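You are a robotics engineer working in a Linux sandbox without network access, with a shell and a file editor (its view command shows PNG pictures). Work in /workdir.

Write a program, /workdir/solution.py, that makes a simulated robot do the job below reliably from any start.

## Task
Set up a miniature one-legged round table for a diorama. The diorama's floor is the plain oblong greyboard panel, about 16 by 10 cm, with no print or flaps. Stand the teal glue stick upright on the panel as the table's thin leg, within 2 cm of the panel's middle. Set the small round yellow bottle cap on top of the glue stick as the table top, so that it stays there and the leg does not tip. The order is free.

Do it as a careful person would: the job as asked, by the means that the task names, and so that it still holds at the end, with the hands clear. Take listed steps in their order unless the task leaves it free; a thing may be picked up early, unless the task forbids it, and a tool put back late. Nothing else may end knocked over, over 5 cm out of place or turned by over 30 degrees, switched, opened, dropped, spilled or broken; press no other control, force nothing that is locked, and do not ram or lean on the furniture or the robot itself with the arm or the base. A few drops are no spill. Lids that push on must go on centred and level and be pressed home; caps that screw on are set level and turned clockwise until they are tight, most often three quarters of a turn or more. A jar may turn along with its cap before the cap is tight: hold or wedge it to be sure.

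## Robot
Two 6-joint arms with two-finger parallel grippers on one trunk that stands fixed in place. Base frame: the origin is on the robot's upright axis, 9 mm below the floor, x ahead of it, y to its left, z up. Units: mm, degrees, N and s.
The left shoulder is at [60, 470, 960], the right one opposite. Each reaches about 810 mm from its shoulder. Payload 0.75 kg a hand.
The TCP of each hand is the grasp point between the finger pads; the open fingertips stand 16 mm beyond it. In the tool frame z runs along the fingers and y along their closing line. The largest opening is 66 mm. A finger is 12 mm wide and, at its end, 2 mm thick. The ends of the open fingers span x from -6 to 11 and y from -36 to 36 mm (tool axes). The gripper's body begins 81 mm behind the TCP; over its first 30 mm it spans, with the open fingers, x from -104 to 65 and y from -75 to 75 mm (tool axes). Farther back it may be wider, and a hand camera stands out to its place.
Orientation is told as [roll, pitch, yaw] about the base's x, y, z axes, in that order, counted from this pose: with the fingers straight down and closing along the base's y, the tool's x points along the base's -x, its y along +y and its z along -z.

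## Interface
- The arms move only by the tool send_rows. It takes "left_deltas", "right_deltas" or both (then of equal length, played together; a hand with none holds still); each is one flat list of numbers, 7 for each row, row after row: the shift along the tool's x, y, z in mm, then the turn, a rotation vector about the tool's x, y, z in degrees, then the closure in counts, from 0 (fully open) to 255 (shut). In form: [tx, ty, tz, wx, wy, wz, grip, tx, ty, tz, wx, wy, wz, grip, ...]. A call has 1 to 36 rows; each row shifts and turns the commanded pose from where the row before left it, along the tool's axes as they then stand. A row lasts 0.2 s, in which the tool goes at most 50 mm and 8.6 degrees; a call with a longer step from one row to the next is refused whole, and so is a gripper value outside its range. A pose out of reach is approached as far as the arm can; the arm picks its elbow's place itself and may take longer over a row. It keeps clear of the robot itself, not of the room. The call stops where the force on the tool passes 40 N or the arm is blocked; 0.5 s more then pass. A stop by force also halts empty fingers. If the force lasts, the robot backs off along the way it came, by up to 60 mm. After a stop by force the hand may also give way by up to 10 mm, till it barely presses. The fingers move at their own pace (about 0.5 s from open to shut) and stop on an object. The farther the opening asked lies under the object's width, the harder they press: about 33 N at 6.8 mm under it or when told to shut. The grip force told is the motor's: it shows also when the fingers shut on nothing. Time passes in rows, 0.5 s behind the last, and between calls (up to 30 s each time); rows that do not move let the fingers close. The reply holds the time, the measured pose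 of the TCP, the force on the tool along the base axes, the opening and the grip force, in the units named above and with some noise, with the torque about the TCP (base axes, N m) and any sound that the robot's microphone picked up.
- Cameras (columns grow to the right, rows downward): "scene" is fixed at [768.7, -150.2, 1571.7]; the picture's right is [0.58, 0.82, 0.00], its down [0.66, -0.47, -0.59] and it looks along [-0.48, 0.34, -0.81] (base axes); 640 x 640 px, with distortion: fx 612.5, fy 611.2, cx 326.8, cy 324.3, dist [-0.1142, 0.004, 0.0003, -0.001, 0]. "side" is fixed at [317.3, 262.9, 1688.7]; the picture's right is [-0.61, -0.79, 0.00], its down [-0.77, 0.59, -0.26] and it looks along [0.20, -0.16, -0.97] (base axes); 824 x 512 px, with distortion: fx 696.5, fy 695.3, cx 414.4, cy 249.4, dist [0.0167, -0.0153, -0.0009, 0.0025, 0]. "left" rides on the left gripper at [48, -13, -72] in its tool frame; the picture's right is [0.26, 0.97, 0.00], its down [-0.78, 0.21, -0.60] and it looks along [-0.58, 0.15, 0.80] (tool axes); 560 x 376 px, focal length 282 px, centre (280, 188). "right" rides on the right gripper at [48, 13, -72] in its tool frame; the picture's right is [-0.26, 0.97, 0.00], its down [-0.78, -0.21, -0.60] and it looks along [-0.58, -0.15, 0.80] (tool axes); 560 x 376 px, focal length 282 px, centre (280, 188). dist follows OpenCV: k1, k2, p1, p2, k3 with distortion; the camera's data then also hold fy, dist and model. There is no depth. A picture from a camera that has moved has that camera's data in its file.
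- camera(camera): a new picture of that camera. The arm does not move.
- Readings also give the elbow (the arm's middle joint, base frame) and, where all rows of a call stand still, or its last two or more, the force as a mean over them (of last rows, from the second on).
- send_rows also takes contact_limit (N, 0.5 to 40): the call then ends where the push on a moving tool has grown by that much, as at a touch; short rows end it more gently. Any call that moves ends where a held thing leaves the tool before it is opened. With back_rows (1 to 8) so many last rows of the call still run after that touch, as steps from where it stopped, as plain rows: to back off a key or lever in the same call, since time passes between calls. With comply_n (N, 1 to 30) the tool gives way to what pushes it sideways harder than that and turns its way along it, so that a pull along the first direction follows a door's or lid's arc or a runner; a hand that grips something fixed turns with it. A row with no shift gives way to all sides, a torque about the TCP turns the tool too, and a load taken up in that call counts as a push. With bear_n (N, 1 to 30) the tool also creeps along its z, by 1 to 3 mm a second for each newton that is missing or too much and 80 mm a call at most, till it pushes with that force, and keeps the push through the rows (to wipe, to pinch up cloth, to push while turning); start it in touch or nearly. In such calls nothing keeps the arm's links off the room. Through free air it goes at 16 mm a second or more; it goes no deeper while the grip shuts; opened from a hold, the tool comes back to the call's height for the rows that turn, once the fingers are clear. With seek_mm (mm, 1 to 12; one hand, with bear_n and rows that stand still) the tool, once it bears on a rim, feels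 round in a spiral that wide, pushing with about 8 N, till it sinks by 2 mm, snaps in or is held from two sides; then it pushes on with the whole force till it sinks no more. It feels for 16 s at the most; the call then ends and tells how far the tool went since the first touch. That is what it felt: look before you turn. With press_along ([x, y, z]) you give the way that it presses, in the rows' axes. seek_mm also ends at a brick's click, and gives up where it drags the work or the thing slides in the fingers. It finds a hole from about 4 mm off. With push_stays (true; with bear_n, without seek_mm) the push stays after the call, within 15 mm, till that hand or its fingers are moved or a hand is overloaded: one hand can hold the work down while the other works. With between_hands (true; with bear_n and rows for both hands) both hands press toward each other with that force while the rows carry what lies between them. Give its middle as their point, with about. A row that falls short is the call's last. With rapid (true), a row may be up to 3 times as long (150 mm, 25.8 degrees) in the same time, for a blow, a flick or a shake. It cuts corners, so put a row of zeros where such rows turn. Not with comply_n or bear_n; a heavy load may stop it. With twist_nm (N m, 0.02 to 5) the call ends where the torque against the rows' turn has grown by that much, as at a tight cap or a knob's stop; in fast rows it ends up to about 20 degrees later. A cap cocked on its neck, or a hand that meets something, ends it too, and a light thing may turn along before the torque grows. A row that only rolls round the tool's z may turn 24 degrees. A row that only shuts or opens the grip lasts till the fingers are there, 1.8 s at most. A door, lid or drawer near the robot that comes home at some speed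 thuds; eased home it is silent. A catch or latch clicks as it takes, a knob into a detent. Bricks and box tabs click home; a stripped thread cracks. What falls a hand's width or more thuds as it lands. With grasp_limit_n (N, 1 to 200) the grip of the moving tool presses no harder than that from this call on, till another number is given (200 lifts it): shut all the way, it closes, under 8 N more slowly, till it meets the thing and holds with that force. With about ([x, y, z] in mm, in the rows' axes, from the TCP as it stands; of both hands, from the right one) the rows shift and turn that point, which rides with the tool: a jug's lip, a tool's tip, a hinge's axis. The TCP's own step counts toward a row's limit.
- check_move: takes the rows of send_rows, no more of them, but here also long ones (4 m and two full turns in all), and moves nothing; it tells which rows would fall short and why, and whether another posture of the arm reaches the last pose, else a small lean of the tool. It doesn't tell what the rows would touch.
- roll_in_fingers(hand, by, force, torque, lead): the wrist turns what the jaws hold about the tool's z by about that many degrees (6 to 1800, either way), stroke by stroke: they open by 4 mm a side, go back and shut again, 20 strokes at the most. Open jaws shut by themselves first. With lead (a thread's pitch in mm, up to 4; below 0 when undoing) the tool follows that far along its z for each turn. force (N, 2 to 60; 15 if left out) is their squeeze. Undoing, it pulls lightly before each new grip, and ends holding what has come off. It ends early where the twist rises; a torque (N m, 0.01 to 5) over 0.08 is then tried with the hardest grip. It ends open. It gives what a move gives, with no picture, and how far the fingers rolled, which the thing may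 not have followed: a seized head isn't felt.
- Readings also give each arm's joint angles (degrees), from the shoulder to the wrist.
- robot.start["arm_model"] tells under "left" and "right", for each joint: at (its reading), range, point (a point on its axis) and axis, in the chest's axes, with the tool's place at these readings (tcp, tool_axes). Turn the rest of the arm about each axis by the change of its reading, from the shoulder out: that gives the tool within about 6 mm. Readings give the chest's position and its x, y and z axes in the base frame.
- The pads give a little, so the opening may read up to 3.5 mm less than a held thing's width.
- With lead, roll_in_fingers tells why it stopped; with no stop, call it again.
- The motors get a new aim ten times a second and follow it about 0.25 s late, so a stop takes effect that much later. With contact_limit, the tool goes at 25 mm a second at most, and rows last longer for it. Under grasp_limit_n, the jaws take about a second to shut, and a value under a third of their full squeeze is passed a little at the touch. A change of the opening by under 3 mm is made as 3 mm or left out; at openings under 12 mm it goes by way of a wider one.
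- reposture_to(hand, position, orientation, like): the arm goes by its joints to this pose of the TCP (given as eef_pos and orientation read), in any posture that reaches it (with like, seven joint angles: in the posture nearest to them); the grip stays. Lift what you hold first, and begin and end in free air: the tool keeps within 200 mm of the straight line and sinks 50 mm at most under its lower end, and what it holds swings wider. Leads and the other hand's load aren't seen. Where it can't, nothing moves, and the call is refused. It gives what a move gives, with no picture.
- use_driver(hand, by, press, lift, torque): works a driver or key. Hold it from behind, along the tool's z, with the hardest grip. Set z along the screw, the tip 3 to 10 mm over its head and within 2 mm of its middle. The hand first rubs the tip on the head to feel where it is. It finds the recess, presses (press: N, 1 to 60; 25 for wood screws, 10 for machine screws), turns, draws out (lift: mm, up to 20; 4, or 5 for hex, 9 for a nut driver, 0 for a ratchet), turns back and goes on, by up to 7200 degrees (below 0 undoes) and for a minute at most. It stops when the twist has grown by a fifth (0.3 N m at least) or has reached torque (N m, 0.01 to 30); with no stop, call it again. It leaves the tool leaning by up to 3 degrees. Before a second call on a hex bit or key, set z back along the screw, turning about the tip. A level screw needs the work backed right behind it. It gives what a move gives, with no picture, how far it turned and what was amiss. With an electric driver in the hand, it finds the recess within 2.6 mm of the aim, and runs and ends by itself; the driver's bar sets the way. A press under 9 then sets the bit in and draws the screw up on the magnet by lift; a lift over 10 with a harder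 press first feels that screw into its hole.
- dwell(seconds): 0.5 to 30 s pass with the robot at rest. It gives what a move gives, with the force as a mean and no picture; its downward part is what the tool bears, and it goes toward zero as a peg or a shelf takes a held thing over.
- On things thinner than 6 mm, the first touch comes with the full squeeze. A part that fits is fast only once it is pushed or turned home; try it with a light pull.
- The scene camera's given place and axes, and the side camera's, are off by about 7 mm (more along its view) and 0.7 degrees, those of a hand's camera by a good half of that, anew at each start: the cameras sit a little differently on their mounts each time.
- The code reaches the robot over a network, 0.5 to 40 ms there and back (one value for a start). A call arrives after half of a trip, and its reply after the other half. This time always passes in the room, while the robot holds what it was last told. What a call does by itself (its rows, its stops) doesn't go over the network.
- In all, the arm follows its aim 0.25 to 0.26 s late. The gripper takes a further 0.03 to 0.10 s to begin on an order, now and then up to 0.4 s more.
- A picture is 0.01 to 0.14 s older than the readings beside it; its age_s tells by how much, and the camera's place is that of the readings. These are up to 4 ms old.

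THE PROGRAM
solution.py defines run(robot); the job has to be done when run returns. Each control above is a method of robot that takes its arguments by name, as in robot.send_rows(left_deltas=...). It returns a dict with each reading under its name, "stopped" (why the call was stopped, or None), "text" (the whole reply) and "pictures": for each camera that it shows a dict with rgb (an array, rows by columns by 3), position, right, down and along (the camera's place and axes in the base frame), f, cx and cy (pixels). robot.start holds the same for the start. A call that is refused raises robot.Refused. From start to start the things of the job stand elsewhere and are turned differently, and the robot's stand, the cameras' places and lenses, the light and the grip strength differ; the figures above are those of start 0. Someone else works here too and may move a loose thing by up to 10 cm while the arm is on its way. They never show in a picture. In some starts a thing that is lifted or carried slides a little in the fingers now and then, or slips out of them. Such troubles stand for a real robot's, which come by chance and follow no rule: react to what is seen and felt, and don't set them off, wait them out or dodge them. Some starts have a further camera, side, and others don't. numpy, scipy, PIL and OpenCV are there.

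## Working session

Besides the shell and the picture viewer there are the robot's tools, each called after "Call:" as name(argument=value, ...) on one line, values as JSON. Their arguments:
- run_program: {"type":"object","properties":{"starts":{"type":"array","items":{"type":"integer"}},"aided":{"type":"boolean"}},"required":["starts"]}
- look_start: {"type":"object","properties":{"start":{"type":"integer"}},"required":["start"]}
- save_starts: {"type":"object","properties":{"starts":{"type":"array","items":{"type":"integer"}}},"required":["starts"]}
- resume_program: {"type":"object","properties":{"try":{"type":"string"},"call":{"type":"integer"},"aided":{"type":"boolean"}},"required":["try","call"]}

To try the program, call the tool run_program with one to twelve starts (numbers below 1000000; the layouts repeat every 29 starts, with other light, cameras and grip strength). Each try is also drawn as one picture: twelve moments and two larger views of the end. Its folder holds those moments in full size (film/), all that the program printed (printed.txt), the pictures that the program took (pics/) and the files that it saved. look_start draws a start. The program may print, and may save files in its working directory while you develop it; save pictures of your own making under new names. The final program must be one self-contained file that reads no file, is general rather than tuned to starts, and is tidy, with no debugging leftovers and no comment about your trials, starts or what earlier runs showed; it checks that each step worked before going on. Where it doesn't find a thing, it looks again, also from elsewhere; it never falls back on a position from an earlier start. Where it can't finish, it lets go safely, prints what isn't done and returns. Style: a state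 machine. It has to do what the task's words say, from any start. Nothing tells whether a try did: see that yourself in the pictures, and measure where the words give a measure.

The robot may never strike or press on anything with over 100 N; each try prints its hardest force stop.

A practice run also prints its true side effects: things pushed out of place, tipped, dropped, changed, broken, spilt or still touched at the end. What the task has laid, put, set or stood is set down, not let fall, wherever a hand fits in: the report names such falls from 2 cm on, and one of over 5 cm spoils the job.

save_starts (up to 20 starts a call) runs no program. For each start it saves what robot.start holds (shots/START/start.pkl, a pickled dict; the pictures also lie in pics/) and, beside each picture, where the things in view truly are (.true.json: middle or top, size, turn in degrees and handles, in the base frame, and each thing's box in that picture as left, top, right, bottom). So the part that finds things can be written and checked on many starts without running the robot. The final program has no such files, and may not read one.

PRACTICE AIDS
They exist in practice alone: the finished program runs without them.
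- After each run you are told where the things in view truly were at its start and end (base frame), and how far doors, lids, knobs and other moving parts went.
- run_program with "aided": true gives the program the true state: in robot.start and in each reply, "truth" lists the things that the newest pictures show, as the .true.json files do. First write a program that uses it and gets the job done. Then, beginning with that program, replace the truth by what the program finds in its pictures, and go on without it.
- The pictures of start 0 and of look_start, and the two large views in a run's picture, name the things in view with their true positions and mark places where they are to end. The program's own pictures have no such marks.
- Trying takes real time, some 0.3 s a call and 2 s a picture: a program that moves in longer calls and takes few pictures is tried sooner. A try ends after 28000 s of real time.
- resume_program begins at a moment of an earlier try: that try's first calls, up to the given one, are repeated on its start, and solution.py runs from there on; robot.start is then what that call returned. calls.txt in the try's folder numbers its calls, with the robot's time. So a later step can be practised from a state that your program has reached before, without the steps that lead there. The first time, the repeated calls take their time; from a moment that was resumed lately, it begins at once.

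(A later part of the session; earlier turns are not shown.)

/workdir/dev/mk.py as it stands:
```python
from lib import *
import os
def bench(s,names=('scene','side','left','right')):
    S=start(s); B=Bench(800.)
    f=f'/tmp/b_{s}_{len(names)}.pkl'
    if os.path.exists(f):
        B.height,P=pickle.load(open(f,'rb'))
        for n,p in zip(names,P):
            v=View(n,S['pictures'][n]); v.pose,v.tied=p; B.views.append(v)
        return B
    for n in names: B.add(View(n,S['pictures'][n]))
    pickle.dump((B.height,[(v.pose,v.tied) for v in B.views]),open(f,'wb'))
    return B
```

```bash
cd /workdir && cat dev/p4_panel.py dev/p5_plan.py
```

```text
# ------------------------------------------------------------------ the panel and the clutter

WORK_LOW, WORK_HIGH = np.array([240.0, -480.0]), np.array([800.0, 480.0])


@dataclass(frozen=True)
class Panel:
    middle: np.ndarray
    yaw: float
    half: np.ndarray
    merit: float

    THICKNESS = 2.0

    def covers(self, points, margin=0.0):
        offsets = (points - self.middle) @ turn([0, 0, self.yaw])
        return (np.abs(offsets[..., :2]) < self.half + margin).all(axis=-1)


def surface_maps(views, grid, cell, things):
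    """Roughness, colour slopes (2 x 3) and coverage of the bench top, fused over the views."""
    total, weights = 0.0, 1e-6
    for view in views:
        pixels, grain = view.project(grid), view.grain(grid)
        hidden = (view.soft.max(axis=2) < 0.42) | view.masks["teal"] | view.masks["yellow"]
        for thing in things:
            cv2.fillConvexPoly(hidden, thing.silhouette(view), 1)
        plain = cv2.erode(1 - hidden, disc(3), borderValue=0)
        valid = np.float32(sample(plain, pixels) * (grain < 4))[..., None]
        colour = np.log(sample(blur(view.rgb, 0.6), pixels) + 0.05) * valid
        fine, wide = (blur(colour, s) / (blur(valid, s)[..., None] + 1e-6) for s in (0.8, 2.5))
        weight = np.float32(cv2.erode(valid, disc(1)) / np.maximum(grain, 1.2) ** 2)[..., None]
        total = total + weight * np.dstack([(fine - wide).mean(axis=2), *np.gradient(fine, cell, axis=(0, 1))])
        weights = weights + weight
    maps = total / weights
    maps -= blur(maps, 3.0)     # soft shadows
    return np.dstack([np.minimum(np.abs(maps[..., 0]), 0.015), np.tanh(maps[..., 1:] / 0.017), weights > 0.01])


def best_oblong(maps, favour, cell, yaw):
    """The best smooth oblong at this yaw with straight edges and a rough surround."""
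    half_long, half_wide = round(80 / cell), round(47 / cell)
    to_map = turn([0, 0, yaw])[:2, :2]
    corners = np.array(list(itertools.product(*((0, n) for n in maps.shape[:2])))) @ to_map
    places = level_grid(corners.min(axis=0), corners.max(axis=0), 1.0, 0)[..., :2] @ to_map.T
    rough, seen = (sample(maps[..., index].copy(), places[..., ::-1]) for index in (0, 7))
    slopes = [sample(maps[..., first:first + 3].copy(), places[..., ::-1]) for first in (1, 4)]

    def mean(image, rows, columns):
        return cv2.blur(image, (2 * columns + 1, 2 * rows + 1))

    def roughness(rows, columns):
        return np.log((mean(rough, rows, columns) + 3e-4) / (mean(seen, rows, columns) + 0.05))

    lines, edges, surrounds = [], [], []
    for axis, half, span in ((0, half_long, half_wide - 3), (1, half_wide, half_long - 3)):
        slope = slopes[0] * np.float32(to_map[0, axis]) + slopes[1] * np.float32(to_map[1, axis])
        lines.append(np.linalg.norm(mean(slope, *np.roll([0, span], axis)), axis=2))
        edge = np.log(ndimage.maximum_filter1d(lines[axis], 5, axis).clip(0.06, 0.7))
        band = roughness(*np.roll([4, half_wide - 5], axis)).clip(max=np.log(0.008))
        edges += [np.roll(edge, sign * half, axis) for sign in (1, -1)]
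        surrounds.append(np.mean([np.roll(band, sign * (half + 8), axis) for sign in (1, -1)], axis=0))
    crease = ndimage.maximum_filter1d(lines[0], 2 * half_long - 13, 0)
    outer = ndimage.maximum_filter1d(lines[1], 13, 1)
    flaps = np.minimum(*(np.roll(outer, sign * (half_wide + 16), 1) for sign in (1, -1)))
    merit = (np.mean(edges, axis=0) - 0.5 * np.log(crease.clip(0.06, 0.7) * np.maximum(flaps / 0.07, 1))
             + np.minimum(*surrounds) - roughness(half_long - 5, half_wide - 5))
    merit += sample(favour, places[..., ::-1])
    merit[mean(seen, half_long, half_wide) < 0.6] = -9
    best = np.array(np.unravel_index(merit.argmax(), merit.shape))
    sides = []
    for line, middle, half in ((lines[0][:, best[1]], best[0], half_long), (lines[1][best[0]], best[1], half_wide)):
        nearby = middle + np.array([[-half], [half]]) + np.arange(-3, 4)
        sides.append(nearby[[0, 1], line.take(nearby, mode="clip").argmax(axis=1)])
    middle = to_map @ (corners.min(axis=0) + np.mean(sides, axis=1))
    return float(merit.max()), yaw, middle * cell, np.diff(sides)[:, 0] * cell / 2


def find_panel(views, level, things, last):
    """What looks most like the plain oblong panel; its last known place is favoured."""
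    cell = 2.0
    grid = level_grid(WORK_LOW, WORK_HIGH, cell, level + Panel.THICKNESS / 2)
    maps = np.float32(surface_maps(views, grid, cell, things))
    favour = np.zeros(grid.shape[:2], np.float32)
    if last:
        favour[np.linalg.norm((grid - last.middle)[..., :2], axis=2) < 6] = 0.45
    if HIDE is not None: maps[np.linalg.norm(grid[..., :2] - HIDE[:2], axis=2) < 60] = 0  #DBG

    def best_of(yaws):
        return max((best_oblong(maps, favour, cell, yaw) for yaw in yaws), key=lambda result: result[0])
    yaw = best_of(range(0, 180, 3))[1]
    merit, yaw, middle, half = best_of(yaw + np.arange(-2, 3))
    dbg('  panel', WORK_LOW + middle, yaw, half * 2, 'merit %.2f' % merit)  #DBG
    return Panel(np.r_[WORK_LOW + middle, level + Panel.THICKNESS], yaw, half, merit)


HIDE = None  #DBG


class Clutter:
    """How high things may stand on the bench: the space that no view sees through."""

    CELL = 6.0
    LOW, HIGH = np.array([150.0, -800.0]), np.array([950.0, 800.0])
    TALL = 240.0

    def __init__(self, views, level, panel):
        self.level = level
        self.grid = level_grid(self.LOW, self.HIGH, self.CELL, level)
        masks = [self.bare_mask(view) for view in views]

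        def seen_through(height):
            return sum(sample(mask, view.project(self.grid + UP * height))
                       for view, mask in zip(views, masks))
        self.bare = np.uint8(seen_through(0) > 0)
        votes = np.cumsum([seen_through(height) for height in np.arange(10, self.TALL, 10)], axis=0)
        heights = 10.0 * (votes < 3).sum(axis=0)
        heights[panel.covers(self.grid, 6) | self.before_front_edge()] = 0
        heights = cv2.morphologyEx(heights, cv2.MORPH_OPEN, disc(1))
        self.heights = np.select([heights < 50, heights > 150], [0, self.TALL], heights)

    @staticmethod
    def bare_mask(view):
        """The pixels that show a wide, pale, unbroken surface."""
        shade = np.log(view.soft + 0.05)
        tinted = np.ptp(shade - np.median(shade[view.pale > 0], axis=0), axis=2) > 0.22
        stepped = cv2.morphologyEx(shade.mean(axis=2), cv2.MORPH_GRADIENT, disc(2)) > 0.13
        bare = cv2.morphologyEx(np.uint8(~tinted & ~stepped & (view.grey > 0.5)), cv2.MORPH_OPEN, disc(8))
        _, labels, stats, _ = cv2.connectedComponentsWithStats(bare)
        areas = np.r_[0, stats[1:, cv2.CC_STAT_AREA]]
        return np.uint8(areas[labels] > 0.2 * areas.max())

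    def before_front_edge(self):
        columns = np.flatnonzero(self.bare.sum(axis=0) >= 0.3 * self.bare.sum(axis=0).max())
        edge = self.grid[self.bare.argmax(axis=0)[columns], columns]
        slope, offset = siegelslopes(edge[:, 0], edge[:, 1])
        return self.grid[..., 0] < offset + slope * self.grid[..., 1] + 10

    def near(self, body, margin):
        offsets = self.grid[:, :, None, :2] - body.at(np.linspace(0.1, 0.9, 7))[:, :2]
        return np.linalg.norm(offsets, axis=-1).min(axis=-1) < body.radius + margin

    def clear_away(self, body):
        """Forget what was seen of the stick or the cap, which are reckoned with as measured."""
        self.heights[self.near(body, 26)] = 0

    def relief(self, bystanders):
        """The heights in the base frame, with these things on the bench."""
        tops = [(2 * body.middle[2] - body.lowest - self.level) * self.near(body, 2) for body in bystanders]
        return self.level + np.max([self.heights, *tops], axis=0)

    def lookup(self, table, points):
        cells = np.rint((points[..., :2] - self.LOW) / self.CELL).astype(int)
        cells = cells.clip(0, np.array(table.shape) - 1)
        return table[cells[..., 0], cells[..., 1]]


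# ------------------------------------------------------------------ choosing grips and ways

PAD = np.array([2.5, 0.0, 9.0])     # midway between the fingers' ends, in the tool frame
FINGER_PLAY = 18.0                  # how much wider than a thing the fingers open around it


def hand_points(gap):
    """Points all over the fingers (their ends first), the gripper and the wrist."""
    fingers = [(PAD[0] + x * (6 + 14 * up), y * (gap / 2 + outer * (3 + 39 * up)), TIP_BEYOND_TCP - 97 * up)
               for up in np.linspace(0, 1, 7) for x in (-1, 1) for y in (-1, 1) for outer in (0, 1)]
    slices = ((-81, -104, 65, 75), (-111, -104, 65, 75), (-145, -104, 45, 45), (-180, -40, 40, 40),
              (-215, -40, 40, 40))
    return np.array(fingers + [
        (x, y, z) for z, back, front, half in slices
        for x in np.linspace(back, front, (front - back) // 28 + 1)
        for y in np.linspace(-half, half, half // 14 + 1)])


def hand_turns(axis, held_axis):
    """Tool axes, all round, that give a thing held along held_axis this axis in the room."""
    side = unit(np.cross(held_axis, [0, 1, 0]))
    grip = np.array([np.cross(side, held_axis), side, held_axis])
    room = np.array([*across(axis), axis]).T
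    turns = (room @ turn([0, 0, spin]) @ grip for spin in range(0, 360, 10))
    return [axes for axes in turns if axes[2, 2] < -0.3]


def grip_pose(thing, axes):
    """The tool's pose on a resting thing, the fingertips just clear of what it rests on."""
    pose = make_pose(thing.at(thing.kind.grip_part) - axes @ PAD, axes)
    tips = PAD * [1, 0, 0] + list(itertools.product(
        (-6, 6), np.array([-1, 1]) * (thing.radius + FINGER_PLAY / 2 + 2), [TIP_BEYOND_TCP]))
    return shifted(pose, UP * max(thing.lowest + 2.5 - carry(pose, tips)[:, 2].min(), 0))


def backed_off(pose, rise):
    """The pose drawn back along the fingers until it is about so much higher."""
    shift = -pose[:3, 2] * rise / max(-pose[2, 2], 0.75)
    return shifted(pose, np.r_[shift[:2], rise])


@dataclass(frozen=True)
class Errand:
    """One pick and place."""
    arm: Arm
    thing: Cylinder
    axes: np.ndarray    # of the tool at the pick
    goal: Cylinder
    final: bool         # False: the thing is only put where it can be taken better


class Planner:
    """Weighs hand poses by reach, by the camera's view and by room to the other things."""

    HOVER = 70.0
    DETOUR_COST = 4.0

    def __init__(self, arms, clutter, bystanders, failures):
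        self.arms, self.clutter, self.failures = arms, clutter, failures
        relief = clutter.relief(bystanders)
        self.close_tops, self.wide_tops = (cv2.dilate(relief, disc(radius)) for radius in (2, 7))
        self.points = hand_points(48.0)

    @staticmethod
    def arm_points(arm, pose, tool_points):
        """The hand's and the forearm's points; all but the fingertips with room to spare below."""
        elbow, wrist, forearm = arm.kinematics.links(arm.kinematics.joints(pose))
        line = np.linspace(wrist, elbow, 10) - UP * 50
        hand = carry(pose, tool_points) - np.outer((-0.25 * tool_points[:, 2]).clip(0, 15), UP)
        return np.r_[hand, line + 20 * forearm[:, 1], line - 20 * forearm[:, 1]]

    @staticmethod
    def strain(arm, pose):
        joints = arm.joints_for(pose)
        if arm.kinematics.spare(joints) < 7:
            return np.inf
        excess = np.array([(60 - joints[2]) / 15, (32 - joints[4]) / 12, (abs(joints[3]) - 30) / 45])
        return float((excess.clip(0) ** 2).sum() + 0.3 * (joints[5] / 120) ** 2)

    def cost(self, arm, pose):
        cost = self.strain(arm, pose)
        if cost < np.inf:
            cost += 0.3 * self.strain(arm, backed_off(pose, self.HOVER))
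        if cost == np.inf:
            return cost
        points = self.arm_points(arm, pose, self.points)
        for tops, margin, weight in ((self.close_tops, 0, 12.0), (self.wide_tops, 8, 0.2)):
            top = self.clutter.lookup(tops, points)
            cost += weight * (((top + margin - points[:, 2]) / 20).clip(0, 1) @ (top > self.clutter.level))
        body_room = carry(pose, self.points[self.points[:, 2] < -80])[:, 2].min() - self.clutter.level
        other = next(other for other in self.arms if other is not arm)
        hand_room = np.linalg.norm(points - carry(other.pose, [0, 0, -80]), axis=1).min()
        gaze = np.degrees(np.arccos(-(pose @ arm.mount)[2, 2]))
        excess = np.array([(26 - body_room) / 4, (200 - hand_room) / 25, (gaze - 45) / 28, abs(pose[2, 1]) / 0.16])
        repeats = sum(failed.arm is arm and length(turn_of(failed.axes.T @ pose[:3, :3])) < 20
                      for failed in self.failures)
        return float(cost + (excess.clip(0) ** 2).sum() + 1 + pose[2, 2] + 0.7 * repeats)

    def grips(self, thing, among=None):
        """For each arm and each slant of the thing in the fingers: the least cost and its axes."""
        best = {}
        for arm, slant in among or itertools.product(self.arms, np.arange(-135, 136, 7.5)):
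            held_axis = turn([0, slant, 0]) @ -UP
            options = [(self.cost(arm, grip_pose(thing, axes)), axes)
                       for axes in hand_turns(thing.axis, held_axis) if abs(axes[2, 1]) < 0.2]
            best[arm, slant] = min(options, key=lambda option: option[0], default=(np.inf, None))
        return {key: option for key, option in best.items() if option[0] < np.inf}

    def resting_places(self, thing):
        """Ways to put the thing down on bare bench in front of the robot."""
        free = cv2.erode(self.clutter.bare, disc(5)) & (self.wide_tops == self.clutter.level)
        axes = [heading(angle) for angle in range(0, 360, 30)] if thing.lying else []
        for x, y, axis in itertools.product(range(400, 560, 50), range(-210, 211, 70), [UP] + axes):
            place = replace(thing, middle=np.array([x, y, 0.0]), axis=axis)
            if self.clutter.lookup(free, place.at([0.1, 0.5, 0.9])).all():
                yield replace(place, middle=place.middle + UP * (self.clutter.level - place.lowest))

    def plan(self, thing, goal):
        """The errand that takes a thing to its goal or toward it; with no goal, out of the way."""
        def link(first, second):
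            options = [(first[key][0] + second[key][0], key) for key in first if key in second]
            return min(options, key=lambda option: option[0], default=(np.inf, None))

        here, there = self.grips(thing), self.grips(goal) if goal else {}
        (least, key), target = link(here, there), goal
        dbg('  direct', least, key and (key[0].side, key[1]))  #DBG
        if least > self.DETOUR_COST + 1 and here:
            cheap = [k for grips in (here, there) for k in sorted(grips, key=lambda k: grips[k][0])[:8]]
            for place in self.resting_places(thing):
                stop = self.grips(place, cheap)
                cost, first = link(here, stop)
                cost += self.DETOUR_COST + length(place.middle - thing.middle) / 500
                cost += link(stop, there)[0] if goal else 0
                if cost < least:
                    least, key, target = cost, first, place
        if key is None:
            raise Setback("no arm can move the %s" % thing.kind.name)
        dbg('  plan', thing.kind.name, least, key[0].side, key[1], here[key][0], 'to', target.middle, target.axis, target is goal)  #DBG
        return Errand(key[0], thing, here[key][1], target, target is goal)

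    def place_pose(self, arm, held, goal):
        """The best tool pose that brings a held thing to its goal, with no needless turning."""
        poses = [make_pose(goal.middle - axes @ held.middle, axes) for axes in hand_turns(goal.axis, held.axis)]
        costs = [self.cost(arm, pose) + abs(arm.joints_for(pose)[5] - arm.joints[5]) / 300 for pose in poses]
        if min(costs, default=np.inf) == np.inf:
            raise Setback("the %s cannot be set down as it is held" % held.kind.name)
        return poses[np.argmin(costs)]

    def route(self, arm, goal, held=None):
        """Poses from the hand to the goal, raised over whatever stands in between."""
        points = hand_points(arm.gap)
        if held:
            rim = held.radius * ROUND[::9] @ across(held.axis)
            points = np.r_[points, held.foot + rim, held.middle + rim, held.top + rim]
        way = arm.sweep_to(goal)
        lifts = []
        for pose in way:
            places = self.arm_points(arm, pose, points)
            lifts.append(max((self.clutter.lookup(self.wide_tops, places) + 25 - places[:, 2]).max(), 0))
        lifts = np.minimum(np.maximum.accumulate(lifts), np.maximum.accumulate(lifts[::-1])[::-1])
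        dbg('   route lift', lifts.max(), lifts[0], lifts[-1])  #DBG
        return [arm.kinematics.within_reach(shifted(pose, UP * lift)) for pose, lift in zip(way, lifts)] + [goal]
```

```bash
cd /workdir && cat dev/p6_job.py
```

```text
# ------------------------------------------------------------------ the job

class State(Enum):
    BEGIN = auto()      # take in the first pictures and raise the hands
    SURVEY = auto()     # hands clear; find the panel, the stick and the cap
    DECIDE = auto()     # check what is done and plan the next errand
    APPROACH = auto()   # hover over the thing and measure it from close by
    GRASP = auto()      # take it and lift it
    CARRY = auto()      # bring it over its goal
    ALIGN = auto()      # see how it is held and where its goal is now
    SET_DOWN = auto()   # lower it onto the panel or the bench
    SEAT_CAP = auto()   # lower the cap over the stick's top
    RELEASE = auto()    # let go and draw back
    RECOVER = auto()    # get clear after a setback
    GIVE_UP = auto()    # let go safely and tell what is left
    END = auto()


class Job:
    """The state machine.  Each state's method gives the next state or raises a Setback."""

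    # Where the hands look from: x, y of the left hand, height over the bench, inward yaw, lean.
    LOOKOUTS = ((290, 320, 310, 45, 17), (300, 170, 330, 0, 8), (340, 400, 330, 10, 15),
                (400, 200, 300, 20, 10))
    USUAL_BENCH_HEIGHT = 800.0
    LEG_LEEWAY = 13.0       # from the panel's middle; the rest of the 2 cm is for measuring errors
    LEVEL_CAP = 11.0        # a cap that tilts more is caught on its rim
    CARRY_GAP = 28.0        # under a held thing that hovers over its goal
    MOST_ERRANDS = 14
    MOST_SETBACKS = 12
    MOST_CARRIES = 8        # within one errand

    def __init__(self, robot):
        self.robot = robot
        self.arms = {side: Arm(robot, side) for side in ("left", "right")}
        self.cameras = [name for name in ("scene", "left", "right", "side") if name in robot.start["pictures"]]
        self.bench = Bench(self.USUAL_BENCH_HEIGHT)
        self.things = {kind: Cylinder(kind, np.zeros(3), UP, kind.radius, kind.height) for kind in (STICK, CAP)}
        self.views = []         # the pictures since the last survey began
        self.panel = self.clutter = self.errand = None
        self.held = None        # the thing in the fingers, in the tool frame
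        self.failures = []
        self.errands = self.setbacks = self.carries = self.balks = 0
        self.left_to_do = "the glue stick is not on the panel, and the cap is not on the stick"

    def run(self):
        steps = {State.BEGIN: self.begin, State.SURVEY: self.survey, State.DECIDE: self.decide,
                 State.APPROACH: self.approach, State.GRASP: self.grasp, State.CARRY: self.carry_over,
                 State.ALIGN: self.align, State.SET_DOWN: self.set_down, State.SEAT_CAP: self.seat_cap,
                 State.RELEASE: self.release, State.RECOVER: self.recover, State.GIVE_UP: self.give_up}
        state = State.BEGIN
        while state is not State.END:
            dbg(state.name, '%.0f s' % time.process_time()); TAG[0] = state.name  #DBG
            try:
                state = steps[state]()
            except (Setback, self.robot.Refused) as trouble:
                print("Setback in %s: %s" % (state.name, trouble))
                self.setbacks += 1
                state = State.RECOVER if self.setbacks <= self.MOST_SETBACKS else State.GIVE_UP

    # ---- helpers

    def take_in(self, name, reply):
        view = View(name, reply["pictures"][name])
        self.bench.add(view, np.eye(4) if view.fixed else self.arms[name].note_view(view))
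        for arm in self.arms.values():
            arm.correct_offsets()
        note_shot(self, view, reply)  #DBG
        return view

    def look(self, *names):
        """New views of these cameras, as far as their true poses could be found."""
        views = [self.take_in(name, self.robot.camera(camera=name)) for name in names]
        views = [view for view in views if view.tied]
        self.views += views
        return views

    def planner(self, moving=None):
        bystanders = [thing for kind, thing in self.things.items() if kind is not moving]
        return Planner(list(self.arms.values()), self.clutter, bystanders, self.failures)

    def take_lookout(self, arm, lookout):
        x, y, height, yaw, lean = lookout
        sign = 1 if arm.side == "left" else -1
        goal = make_pose([x, sign * y, self.bench.height + height], hand_axes(-sign * yaw, lean))
        if length((goal - arm.pose)[:3, 3]) > 25 or length(turn_of(goal @ inverse(arm.pose))) > 8:
            arm.move(*(self.planner().route(arm, goal) if self.clutter else arm.sweep_to(goal)))

    def find_cap(self, stick):
        """The cap on the stick or on the bench, whichever the views bear out better."""
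        like = self.things[CAP]
        options = [find_cylinder(like, self.views, self.bench.height)]
        if stick and not stick.lying:
            perched = replace(like, middle=stick.top, axis=UP).fit_perched(self.views)
            options.append(perched if perched.evidence(self.views) > 0.9 else None)
        return max(filter(None, options), key=lambda cap: cap.evidence(self.views), default=None)

    def stick_goal(self):
        stick = self.things[STICK]
        return replace(stick, middle=self.panel.middle + UP * stick.height / 2, axis=UP)

    def cap_goal(self):
        """The cap with its rim level with the stick's top."""
        cap = self.things[CAP]
        return replace(cap, middle=self.things[STICK].top + UP * cap.height / 2, axis=UP)

    def pick_pose(self):
        thing = self.things[self.errand.thing.kind]
        return grip_pose(thing, swing_between(self.errand.thing.axis, thing.axis) @ self.errand.axes)

    def place_pose(self):
        """The pose nearest to the hand's own that has the held thing at its goal."""
        axes, goal = self.errand.arm.pose[:3, :3], self.errand.goal
        axes = swing_between(axes @ self.held.axis, goal.axis) @ axes
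        return make_pose(goal.middle - axes @ self.held.middle, axes)

    def holding(self):
        return self.held is not None and -5 < self.errand.arm.gap - 2 * self.held.radius < 3.5

    def check_grip(self):
        if not self.holding():
            raise Setback("the %s is not in the fingers" % self.errand.thing.kind.name)

    def measure_held(self, views):
        """See how the thing sits in the fingers; gives how far its ends have shifted there."""
        self.check_grip()
        before, pose = self.held, self.errand.arm.pose
        self.held = before.moved(pose).fit_held(views, pose[:3, :3]).moved(inverse(pose))
        dbg('   held', self.held.middle, self.held.axis * 57.3, 'tilt', self.held.moved(pose).tilt, np.array([self.held.moved(pose).support(v) for v in views]), 'gap', self.errand.arm.gap, versus(self.held.moved(pose)))  #DBG
        return max(length(self.held.middle + sign * 30 * self.held.axis - before.middle - sign * 30 * before.axis)
                   for sign in (-1, 1))

    # ---- states

    def begin(self):
        for name in self.cameras:
            self.take_in(name, self.robot.start)
        for arm in self.arms.values():
            arm.rise_afresh(max(self.bench.height + self.LOOKOUTS[0][2] - arm.pose[2, 3], 0) + 10)
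        return State.SURVEY

    def survey(self):
        self.views = []
        for count, lookout in enumerate(self.LOOKOUTS):
            for arm in self.arms.values():
                self.take_lookout(arm, lookout)
            if not self.look(*self.cameras):
                continue
            stick = find_cylinder(self.things[STICK], self.views, self.bench.height)
            panel = find_panel(self.views, self.bench.height, [stick] if stick else [])
            if stick and panel.covers(stick.middle):
                stick = replace(stick, middle=stick.middle + UP * Panel.THICKNESS).fit_resting(self.views)
            cap = self.find_cap(stick)
            dbg('  stick', versus(stick, self.views), '\n  cap', versus(cap, self.views))  #DBG
            known = self.panel is not None and length(panel.middle - self.panel.middle) < 6
            if stick and cap and panel.merit > (0.4 if known else 1.0 - 0.15 * count):
                self.things, self.panel = {STICK: stick, CAP: cap}, panel
                self.clutter = Clutter(self.views, self.bench.height, panel)
                self.clutter.clear_away(stick)
                self.clutter.clear_away(cap)
                return State.DECIDE
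        self.left_to_do = "the table is not set up: the panel, the stick and the cap were not all found"
        return State.GIVE_UP

    def decide(self):
        stick, cap = self.things[STICK], self.things[CAP]
        off_middle = length((stick.middle - self.panel.middle)[:2])
        leg_stands = not stick.lying and off_middle < self.LEG_LEEWAY
        cap_is_up = cap.lowest > self.bench.height + stick.height / 2
        cap_sits = (cap_is_up and cap.tilt < self.LEVEL_CAP
                    and length((cap.middle - stick.middle)[:2]) < stick.radius / 2)
        if leg_stands and cap_sits:
            print("Done: the stick stands %.0f mm from the panel's middle with the cap on top." % off_middle)
            return State.END
        self.left_to_do = ("the cap is not set level on the stick" if leg_stands else
                           "the stick does not stand at the panel's middle with the cap on it")
        self.errands += 1
        if self.errands > self.MOST_ERRANDS:
            return State.GIVE_UP
        for arm in self.arms.values():
            self.take_lookout(arm, self.LOOKOUTS[0])
        self.errand, self.carries, self.balks = None, 0, 0
        if leg_stands or cap_is_up:
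            self.errand = self.planner(CAP).plan(cap, self.cap_goal() if leg_stands else None)
        else:
            self.errand = self.planner(STICK).plan(stick, self.stick_goal())
        return State.APPROACH

    def approach(self):
        arm, kind = self.errand.arm, self.errand.thing.kind
        for rise in (Planner.HOVER, 28.0):
            goal = backed_off(self.pick_pose(), rise)
            arm.move(*(self.planner().route(arm, goal) if rise == Planner.HOVER else [goal]))
            close = self.look(arm.side)
            thing = self.things[kind]
            if thing.lowest > self.bench.height + 20:
                thing = thing.fit_perched(self.views)
            else:
                thing = thing.fit_resting(self.views, reach=6)
            dbg('  close', versus(thing, self.views))  #DBG
            if thing.evidence(close) < 0.25:
                raise Setback("the %s is not seen where it was" % kind.name)
            self.things[kind] = thing
        return State.GRASP

    def grasp(self):
        arm, kind = self.errand.arm, self.errand.thing.kind
        pose, thing = self.pick_pose(), self.things[kind]
        arm.aim_gap(2 * thing.radius + FINGER_PLAY)
        arm.move(backed_off(pose, 10), step=8)
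        arm.move(pose, step=4, learn=False)
        arm.set_gap(0, kind.grip_force)
        dbg('   gripped', arm.gap, (arm.pose - pose)[:3, 3])  #DBG
        self.things[kind] = thing = replace(thing, size_doubt=0.004)
        self.held = thing.moved(inverse(arm.pose))
        self.measure_held(self.look(arm.side))
        arm.move(shifted(arm.pose, UP * self.CARRY_GAP), step=8)
        self.check_grip()
        return State.CARRY

    def carry_over(self):
        arm, planner = self.errand.arm, self.planner(self.held.kind)
        self.carries += 1
        if self.carries > self.MOST_CARRIES:
            return State.GIVE_UP
        goal = shifted(planner.place_pose(arm, self.held, self.errand.goal), UP * self.CARRY_GAP)
        arm.move(*planner.route(arm, shifted(goal, UP * 10), self.held), goal, step=15)
        return State.ALIGN

    def align(self):
        views, goal = self.look(*self.cameras), self.errand.goal
        slid = self.measure_held(views)
        if self.errand.final and self.held.kind is STICK:
            near = self.panel.middle[:2]
            panel = find_panel(views, self.bench.height, [self.held.moved(self.errand.arm.pose)],
                               near - 230, near + 230)
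            if panel.merit > 0.9:
                self.panel = panel
            goal = self.stick_goal()
        elif self.errand.final:
            stick = self.things[STICK].fit_resting(views)
            if stick.evidence(views) < 0.6:
                stick = find_cylinder(stick, views, stick.lowest)
            if not stick or stick.lying or length((stick.middle - self.panel.middle)[:2]) > self.LEG_LEEWAY + 4:
                return self.put_aside()
            self.things[STICK] = stick
            dbg('  stick', versus(stick, views))  #DBG
            goal = self.cap_goal()
        moved = length(goal.middle - self.errand.goal.middle)
        self.errand = replace(self.errand, goal=goal)
        if max(moved, slid) > 10:
            return State.CARRY
        return State.SEAT_CAP if self.errand.final and self.held.kind is CAP else State.SET_DOWN

    def put_aside(self):
        """Change the errand: the held thing goes to the nearest free place on the bench."""
        thing = self.held.moved(self.errand.arm.pose)
        places = self.planner(thing.kind).resting_places(thing)
        goal = min(places, key=lambda place: length(place.middle - thing.middle), default=None)
        if goal is None:
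            return State.GIVE_UP
        self.errand = replace(self.errand, goal=goal, final=False)
        return State.CARRY

    def set_down(self):
        arm = self.errand.arm
        arm.move(shifted(self.place_pose(), UP * 9), step=6)
        if self.measure_held(self.look(arm.side)) > 6:
            return State.CARRY
        pose = self.place_pose()
        arm.move(shifted(pose, UP * -1.5), step=3, learn=False)
        short = arm.pose[2, 3] - pose[2, 3]
        if short > 1.5:
            arm.sink(self.held.middle, min(short + 1, 6))
        dbg('   set', (arm.pose - pose)[:3, 3])  #DBG
        return State.RELEASE

    def seat_cap(self):
        arm = self.errand.arm
        arm.move(shifted(self.place_pose(), UP * 9), step=6)
        views = self.look(arm.side, *(name for name in self.cameras if name not in self.arms))
        slid = self.measure_held(views)
        stick = self.things[STICK] = self.things[STICK].fit_resting(self.views[-7:], reach=5)
        dbg('  stick', versus(stick, self.views[-7:]), 'cap-stick', self.held.moved(arm.pose).middle - stick.middle, 'true', true_offset())  #DBG
        self.errand = replace(self.errand, goal=self.cap_goal())
        if slid > 6 or stick.evidence(views) < 0.3 or arm.aim_over(self.held.foot, stick.top) > 1.0:
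            return State.CARRY
        arm.sink(self.held.foot, carry(arm.pose, self.held.foot)[2] - stick.top[2] + 6)
        self.measure_held(self.look(arm.side))
        cap = self.held.moved(arm.pose)
        dbg('  seated', cap.foot - stick.top, cap.tilt, 'true', true_offset())  #DBG
        if cap.foot[2] > stick.top[2] - 2 or cap.tilt > self.LEVEL_CAP:
            self.balks += 1
            if self.balks < 3:
                return State.CARRY
        return State.RELEASE

    def release(self):
        arm = self.errand.arm
        thing = self.things[self.held.kind] = self.held.moved(arm.pose)
        arm.set_gap(2 * thing.radius + FINGER_PLAY if thing.lying else FULL_GAP)
        if arm.gap < 2 * thing.radius + 8:
            raise Setback("the fingers did not open")
        self.held = None
        arm.move(backed_off(arm.pose, Planner.HOVER), step=10)
        arm.aim_gap(FULL_GAP)
        return State.SURVEY

    def recover(self):
        if self.holding():
            self.errand.arm.rise_afresh(25)
            return State.CARRY
        self.held = None
        if self.errand:
            self.failures.append(self.errand)
        for arm in self.arms.values():
            arm.set_gap(FULL_GAP)
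            arm.rise_afresh(max(self.bench.height + 170 - arm.pose[2, 3], 5))
        return State.SURVEY

    def give_up(self):
        with contextlib.suppress(Setback, self.robot.Refused):
            if self.holding():
                arm, planner = self.errand.arm, self.planner(self.held.kind)
                pose = planner.place_pose(arm, self.held, self.errand.thing)
                arm.move(*planner.route(arm, shifted(pose, UP * 20), self.held), pose, step=8)
        for arm in self.arms.values():
            with contextlib.suppress(Setback, self.robot.Refused):
                arm.set_gap(FULL_GAP)
                arm.rise_afresh(max(self.bench.height + 200 - arm.pose[2, 3], 5))
        print("Not done: %s." % self.left_to_do)
        return State.END


def run(robot):
    return debug_run(Job(robot))  #DBG
    Job(robot).run()
```

```bash
cd /workdir; cat dev/lib.py dev/show.py dev/plan.py dev/held.py dev/d.sh; cat runs/009_start67/debug.txt | cut -c1-220 | head -90
```

```text
import glob,sys,time,pickle,json
sys.path.insert(0,'/workdir/dev')
from tr import *; from mont import mont
for f in ['/workdir/dev/p0_head.py','/workdir/dev/dbg.py']+sorted(glob.glob('/workdir/dev/p[1-9]*.py')): exec(compile(open(f).read(),f,'exec'))
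np.set_printoptions(precision=1,suppress=True,linewidth=170)
cv2.setNumThreads(1)
def load(run):
    L=pickle.load(open(glob.glob(f'/workdir/runs/{run}/log.pkl')[-1],'rb')); V=[]
    for n,p,pose,tied,t in L['shots']:
        v=View(n,p); v.pose,v.tied,v.truth,v.raw=pose,tied,t,p['rgb']; V.append(v)
    return L,V
from lib import *
def draw(v,bodies=(),crop=None,scale=1):
    im=cv2.resize(v.raw[...,::-1].copy(),None,fx=scale,fy=scale,interpolation=cv2.INTER_CUBIC)
    for c,col in (('teal',(0,0,255)),('yellow',(255,0,255))):
        for p in v.outlines[c]: cv2.circle(im,np.intp((p+.5)*scale),0 if scale<3 else 1,col,-1)
    for b in bodies:
        ring=ROUND@across(b.axis)*b.radius
        for part in {0,*np.ravel(b.kind.bands)}:
            cv2.polylines(im,[np.int32((v.project(b.at(part)+ring)+.5)*scale)],True,(0,255,0),1)
    if crop is not None:
        c=np.intp(v.project(np.array(crop[0],float))*scale); r=crop[1]*scale
        im=cv2.getRectSubPix(im,(2*r,2*r),tuple(map(float,c)))
    return im
def body(v,n):
    t=v.truth['truth'][n]; return t and np.array(t['centre'])
if __name__=='__main__':
    L,V=load(sys.argv[1]); idx=list(map(int,sys.argv[2:]))
    print([(i,v.name,v.truth['tag'][:3]) for i,v in enumerate(V) if not v.fixed and v.truth['tag']!='SURVEY'])
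    cv2.imwrite('/workdir/v/a.png',mont([draw(V[i]) for i in idx],3,560,376,[f"{i} {V[i].name} {V[i].truth['tag']}" for i in idx]))
from mk import *
import lib
for s in map(int,sys.argv[1:]):
    B=bench(s,('scene','left','right','side')); V=[v for v in B.views if v.tied]; S=start(s); T=truth(s)
    J=Job(type('R',(),{'start':S})); J.bench=B; J.views=V
    for n,a in J.arms.items():
        a.note_view(View(n,S['pictures'][n])); sg=1 if n=='left' else -1
        a.joints=a.kinematics.joints(make_pose([290,sg*320,1110],hand_axes(-sg*45,17)))
    st=find_cylinder(J.things[STICK],V,B.height); cap=J.find_cap(st); P=T['greyboard panel']
    J.panel=Panel(np.r_[P['centre'][:2],B.height+2],P['yaw'],np.array([80,45]),1); J.things={STICK:st,CAP:cap}
    C=J.clutter=Clutter(V,B.height,J.panel); C.clear_away(st); C.clear_away(cap)
    C.heights[C.heights>200]=0
    lib.LINES.clear(); t=time.time(); o=[]
    for K,goal in ((STICK,J.stick_goal),(CAP,J.cap_goal)):
        for i in range(3):
            p=J.planner(K); e=p.plan(J.things[K],goal()); g=grip_pose(e.thing,e.axes); a=e.arm
            q2=a.joints_for(p.place_pose(a,e.thing.moved(inverse(g)),e.goal))
            o.append(lib.LINES[-1].split(' to ')[0][7:]+f" q{a.joints_for(g)[2:].astype(int)}{q2[2:].astype(int)}"+('' if e.final else f' RELAY({lib.LINES[-2].split()[1]}) {e.goal.middle[:2]} {e.goal.axis}'))
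            J.things[K]=e.goal
            if e.final: break
    print(s,'L' if st.lying else 'S',' | '.join(o),'%.1fs'%(time.time()-t),flush=True)
from show import *
for run,h0,groups in (('009_start58',Cylinder(STICK,np.array([9.2,.5,33.3]),unit([-14.8,0,-55.3]),12.95,95.9),[[10],[11,12,13,14],[15],[34],[35,36,37,38],[36],[39,40,41,42],[43,44,45,46]]),):
  L,V=load(run)
  for g in groups:
    W=[V[i] for i in g]; v=[w for w in W if w.name=='left'][0]; pose=v.pose@inverse(v.truth['mount']); o=[]
    for d,a in (((0,0,0),0),((3,0,-5),10),((-3,0,6),-10)):
        p=h0.at(.77); R=turn([0,a,0]); h=h0.moved(make_pose(p+d-R@p,R))
        b=h.moved(pose).fit_held(W,pose[:3,:3]); r=b.moved(inverse(pose))
        o.append(f"{r.foot-h0.foot} {turn_of(swing_between(h0.axis,r.axis))[1]:.1f}")
    print(g,' | '.join(o),np.array([b.support(w) for w in W]))
# usage: d.sh run 'regex' [sed range]
grep -E "$2" /workdir/runs/$1/debug.txt | sed -n "${3:-1,\$}p" | sed 's/\.0\b//g; s/, / /g; s/^  */ /'
BEGIN 1 s
   view 0 scene False [] 800.0 
   mount left [-2.6, 5.8, -14.7] 11.2
   view 1 left True [(0, 220, 234)] 801.2 [-0.6, 0.1, -0.8, 2.8, 2.3, -2.4]
   mount right [3.7, 5.1, -7.5] 0.5
   view 2 right True [(0, 203, 220), (1, 64, 74)] 798.3 [0.6, -0.4, -0.2, -0.9, -0.2, 1.7]
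SURVEY 3 s
   move left [290.0, 320.0, 1107.7] miss [-2.5, 0.9, 7.1] [-0.8, -1.4, -0.0] F 13.9 q [-29.0, -17.0, 97.0, -7.0, 80.0, 17.0]
   move right [290.0, -320.0, 1107.7] miss [0.2, -0.2, 6.2] [0.9, -1.5, 0.4] F 15.2 q [29.0, -16.0, 97.0, 6.0, 81.0, -18.0]
   mount left [-2.9, 2.1, 1.2] 0.4
   view 5 left True [(3, 405, 439), (0, 282, 303), (1, 316, 336)] 797.5 [-0.9, -0.0, -0.3, 2.6, 1.3, -3.0]
   mount right [3.5, 4.9, -7.5] 0.6
   view 6 right True [(3, 320, 377), (2, 270, 300), (0, 249, 258)] 798.0 [0.8, -0.5, -0.3, -1.4, 0.1, 2.2]
  panel [435.4, 57.5] 158 [158.0, 86.0] merit 1.57
  stick [482.6, 227.7, 810.4] tilt 90.0 d 24.9 h 104.2 sup [1.0, 0.9, 0.0, 0.9] ERR [-0.4, 1.7, 0.4] true tilt 90 [25.0, 25.0, 103.0] 
  cap [518.3, -106.9, 804.3] tilt 0.0 d 31.4 h 12.6 sup [0.9, 0.6, 0.8, 0.8] ERR [0.3, 0.1, 0.3] true tilt 0 [32.0, 32.0, 13.0]
DECIDE 11 s
  direct 4.1 ('left', np.float64(-60.0))
  plan glue stick 4.1 left -60.0 2.9 to [435.4, 57.5, 852.1] [0.0, 0.0, 1.0] True
APPROACH 11 s
   route lift 150.9 0.0 150.9
   move left [478.2, 298.4, 889.5] miss [1.8, 1.9, 0.1] [-0.1, -0.3, 0.0] F 4.7 q [-9.0, 32.0, 90.0, -38.0, 55.0, 100.0]
   mount left [-2.5, 2.0, -0.0] 0.1
   view 8 left True [(7, 174, 191), (0, 153, 167), (5, 157, 179)] 798.2 [-0.2, 0.0, -0.4, 2.2, 1.3, -2.8]
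  close [482.8, 227.5, 810.5] tilt 90.0 d 25.1 h 104.3 sup [1.0, 1.0, 0.0, 0.9, -0.9] ERR [-42.2, -31.5, 0.5] true tilt 90 [25.0, 25.0, 103.0]
RECOVER 12 s
SURVEY 12 s
   route lift 94.7 94.7 0.0
   move left [290.0, 320.0, 1108.2] miss [1.1, -1.7, 0.8] [-0.1, 0.2, 0.3] F 9.1 q [-30.0, -15.0, 96.0, -7.0, 81.0, 17.0]
   mount left [-5.4, -1.6, -8.4] 12.1
   view 10 left True [(7, 395, 439), (5, 461, 536), (9, 282, 311)] 798.3 [-0.9, 0.1, -0.4, 2.6, 1.2, -3.0]
   mount right [3.4, 4.6, -7.5] 0.6
   view 11 right True [(7, 422, 477), (6, 594, 627), (2, 280, 306), (0, 250, 258)] 798.4 [0.8, -0.5, -0.4, -1.4, 0.2, 2.2]
  panel [435.4, 57.5] 158 [158.0, 86.0] merit 1.63
  stick [523.7, 261.7, 810.8] tilt 90.0 d 24.9 h 104.8 sup [1.0, 0.9, 0.0, 0.9] ERR [-1.3, 2.7, 0.8] true tilt 90 [25.0, 25.0, 103.0] 
  cap [518.3, -106.9, 804.7] tilt 0.0 d 31.3 h 12.6 sup [0.9, 0.6, 0.8, 0.9] ERR [0.3, 0.1, 0.7] true tilt 0 [32.0, 32.0, 13.0]
DECIDE 21 s
  direct 204.1 ('left', np.float64(-67.5))
  plan glue stick 12.1 left -105.0 1.5 to [450.0, 70.0, 810.8] [-1.0, 0.0, 0.0] False
APPROACH 23 s
   route lift 94.5 0.0 94.5
   move left [527.0, 265.2, 888.8] miss [0.2, -2.3, 0.5] [-0.2, -0.1, -0.4] F 8.1 q [-29.0, 44.0, 66.0, 13.0, 67.0, 101.0]
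   mount left [-2.9, 1.7, 0.8] 0.4
   view 13 left True [(12, 136, 153), (0, 106, 122), (8, 165, 189)] 798.5 [-0.2, 0.2, -0.8, 2.0, 1.6, -2.0]
  close [524.1, 261.4, 810.5] tilt 90.0 d 24.4 h 105.4 sup [1.0, 0.9, 0.0, 0.9, 1.0] ERR [-0.9, 2.4, 0.5] true tilt 90 [25.0, 25.0, 103.0]
   move left [535.0, 273.3, 846.6] miss [-1.3, 1.0, -0.9] [0.2, 0.0, 0.1] F 6.7 q [-28.0, 47.0, 68.0, 15.0, 61.0, 99.0]
   mount left [-2.5, 1.9, -0.3] 0.5
   view 14 left True [(13, 184, 209), (12, 84, 87), (0, 64, 66)] 798.7 [-0.1, 0.2, -0.8, 1.8, 1.5, -1.9]
  close [524.0, 261.1, 810.5] tilt 90.0 d 24.3 h 105.8 sup [1.0, 0.9, 0.0, 0.9, 1.0, 1.0] ERR [-1.0, 2.1, 0.5] true tilt 90 [25.0, 25.0, 103.0]
GRASP 24 s
   move left [538.2, 276.7, 828.6] miss [-2.5, 0.1, -2.1] [0.3, 0.6, -0.0] F 10.7 q [-28.0, 50.0, 68.0, 15.0, 59.0, 99.0]
   move left [540.0, 278.7, 818.6] miss [0.8, -0.6, -0.4] [-0.1, -0.2, 0.1] F 9.8 q [-27.0, 51.0, 68.0, 15.0, 57.0, 98.0]
   gripped 23.9 [1.9, -1.0, -0.3]
   view 15 left True [(13, 56, 59), (7, 14, 14), (0, 14, 14)] 798.4 [-0.2, 0.2, -0.7, 1.9, 1.5, -2.1]
   held [-25.5, -0.0, 0.2] [55.6, 0.7, 14.0] tilt 88.9 [1.0] gap 23.9 [525.3, 259.5, 811.1] tilt 88.9 d 24.3 h 105.8 sup [] ERR [-0.7, 1.5, 1.1] true tilt 90 [25.0, 25.0, 103.0]
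   move left [541.7, 277.8, 846.0] miss [-1.3, 0.6, -13.7] [0.1, 0.8, 0.0] F 10.2 q [-27.0, 49.0, 67.0, 14.0, 60.0, 99.0]
CARRY 25 s
   route lift 248.8 248.8 0.0
   move left [425.3, 70.8, 845.1] miss [2.5, -0.4, 0.5] [0.0, -0.3, 0.0] F 4.3 q [-41.0, 59.0, 46.0, -19.0, 78.0, -35.0]
ALIGN 25 s
   view 17 left True [(12, 23, 29), (9, 24, 27), (2, 5, 10)] 798.6 [-0.6, 0.5, -0.9, 2.8, 1.5, -3.3]
   mount right [3.6, 4.6, -7.4] 0.6
   view 18 right True [(11, 628, 639), (12, 424, 482), (2, 285, 308), (0, 246, 252)] 798.5 [0.9, -0.5, -0.4, -1.4, 0.2, 2.3]
   held [-26.7, 0.2, 2.3] [56.3, -0.1, 10.5] tilt 87.0 [0.2, 1.0, 0.0, 0.0] gap 23.6 [452.2, 68.8, 835.1] tilt 87.0 d 24.3 h 105.8 sup [] ERR [0.2, 0.8, 1.1] true tilt 88 [25.0, 25.0, 103.0]
SET_DOWN 27 s
   move left [424.1, 71.0, 826.9] miss [0.9, 0.6, -1.8] [0.1, 0.1, 0.0] F 28.8 q [-42.0, 58.0, 51.0, -17.0, 72.0, -34.0]
   view 20 left True [(17, 50, 56), (12, 11, 14), (4, 12, 14)] 798.5 [-0.6, 0.4, -0.7, 2.8, 1.2, -3.1]
   held [-26.8, 0.4, 2.9] [56.3, -0.4, 10.5] tilt 89.9 [1.0] gap 23.6 [451.3, 71.1, 816.8] tilt 89.9 d 24.3 h 105.8 sup [] ERR [1.3, 1.1, 0.8] true tilt 91 [25.0, 25.0, 103.0]
   move left [424.1, 71.0, 817.0] miss [1.5, -0.2, 2.7] [-0.1, -0.4, 0.0] F 14.6 q [-42.0, 59.0, 52.0, -17.0, 71.0, -33.0]
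   set [1.5, -0.2, 1.2]
RELEASE 27 s
   move left [439.2, 81.7, 892.4] miss [2.6, -0.7, 4.3] [0.2, -0.0, -0.0] F 8.9 q [-40.0, 55.0, 43.0, -16.0, 83.0, -35.0]
SURVEY 27 s
   route lift 0 0 0
   move left [290.0, 320.0, 1108.5] miss [-6.4, 2.2, 8.6] [-1.5, -2.3, 0.4] F 12.5 q [-30.0, -18.0, 98.0, -7.0, 80.0, 17.0]
   mount left [-2.5, 2.3, 0.9] 0.5
   view 22 left True [(12, 419, 451), (10, 460, 520), (21, 306, 324)] 798.5 [-1.0, 0.2, -0.6, 2.7, 1.3, -3.1]
   mount right [3.6, 4.6, -7.4] 0.6
   view 23 right True [(18, 645, 653), (12, 419, 479), (2, 280, 306), (0, 248, 257)] 798.5 [0.9, -0.5, -0.4, -1.4, 0.2, 2.3]
  panel [436.5, 60.3] 158 [158.0, 92.0] merit 0.55
  stick [450.8, 70.7, 812.8] tilt 90.0 d 24.6 h 105.1 sup [0.6, 0.7, 0.0, 1.0] ERR [-0.2, 0.7, 0.8] true tilt 90 [25.0, 25.0, 103.0] 
  cap [518.3, -106.9, 804.8] tilt 0.0 d 31.3 h 12.6 sup [0.9, 0.6, 0.8, 0.9] ERR [0.3, 0.1, 0.8] true tilt 0 [32.0, 32.0, 13.0]
DECIDE 35 s
  direct 2.1 ('left', np.float64(-60.0))
  plan glue stick 2.1 left -60.0 0.9 to [436.5, 60.3, 853.1] [0.0, 0.0, 1.0] True
APPROACH 36 s
   route lift 0 0 0
   move left [379.7, 71.9, 891.9] miss [-4.6, 3.2, -6.4] [0.8, 1.0, -0.4] F 15.3 q [-60.0, 37.0, 81.0, 30.0, 50.0, -75.0]
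   mount left [-2.8, 2.4, 0.6] 0.5
   view 25 left True [(12, 202, 208), (9, 162, 171), (10, 181, 192)] 798.5 [-0.6, 0.4, -0.5, 2.7, 1.8, -2.7]
```

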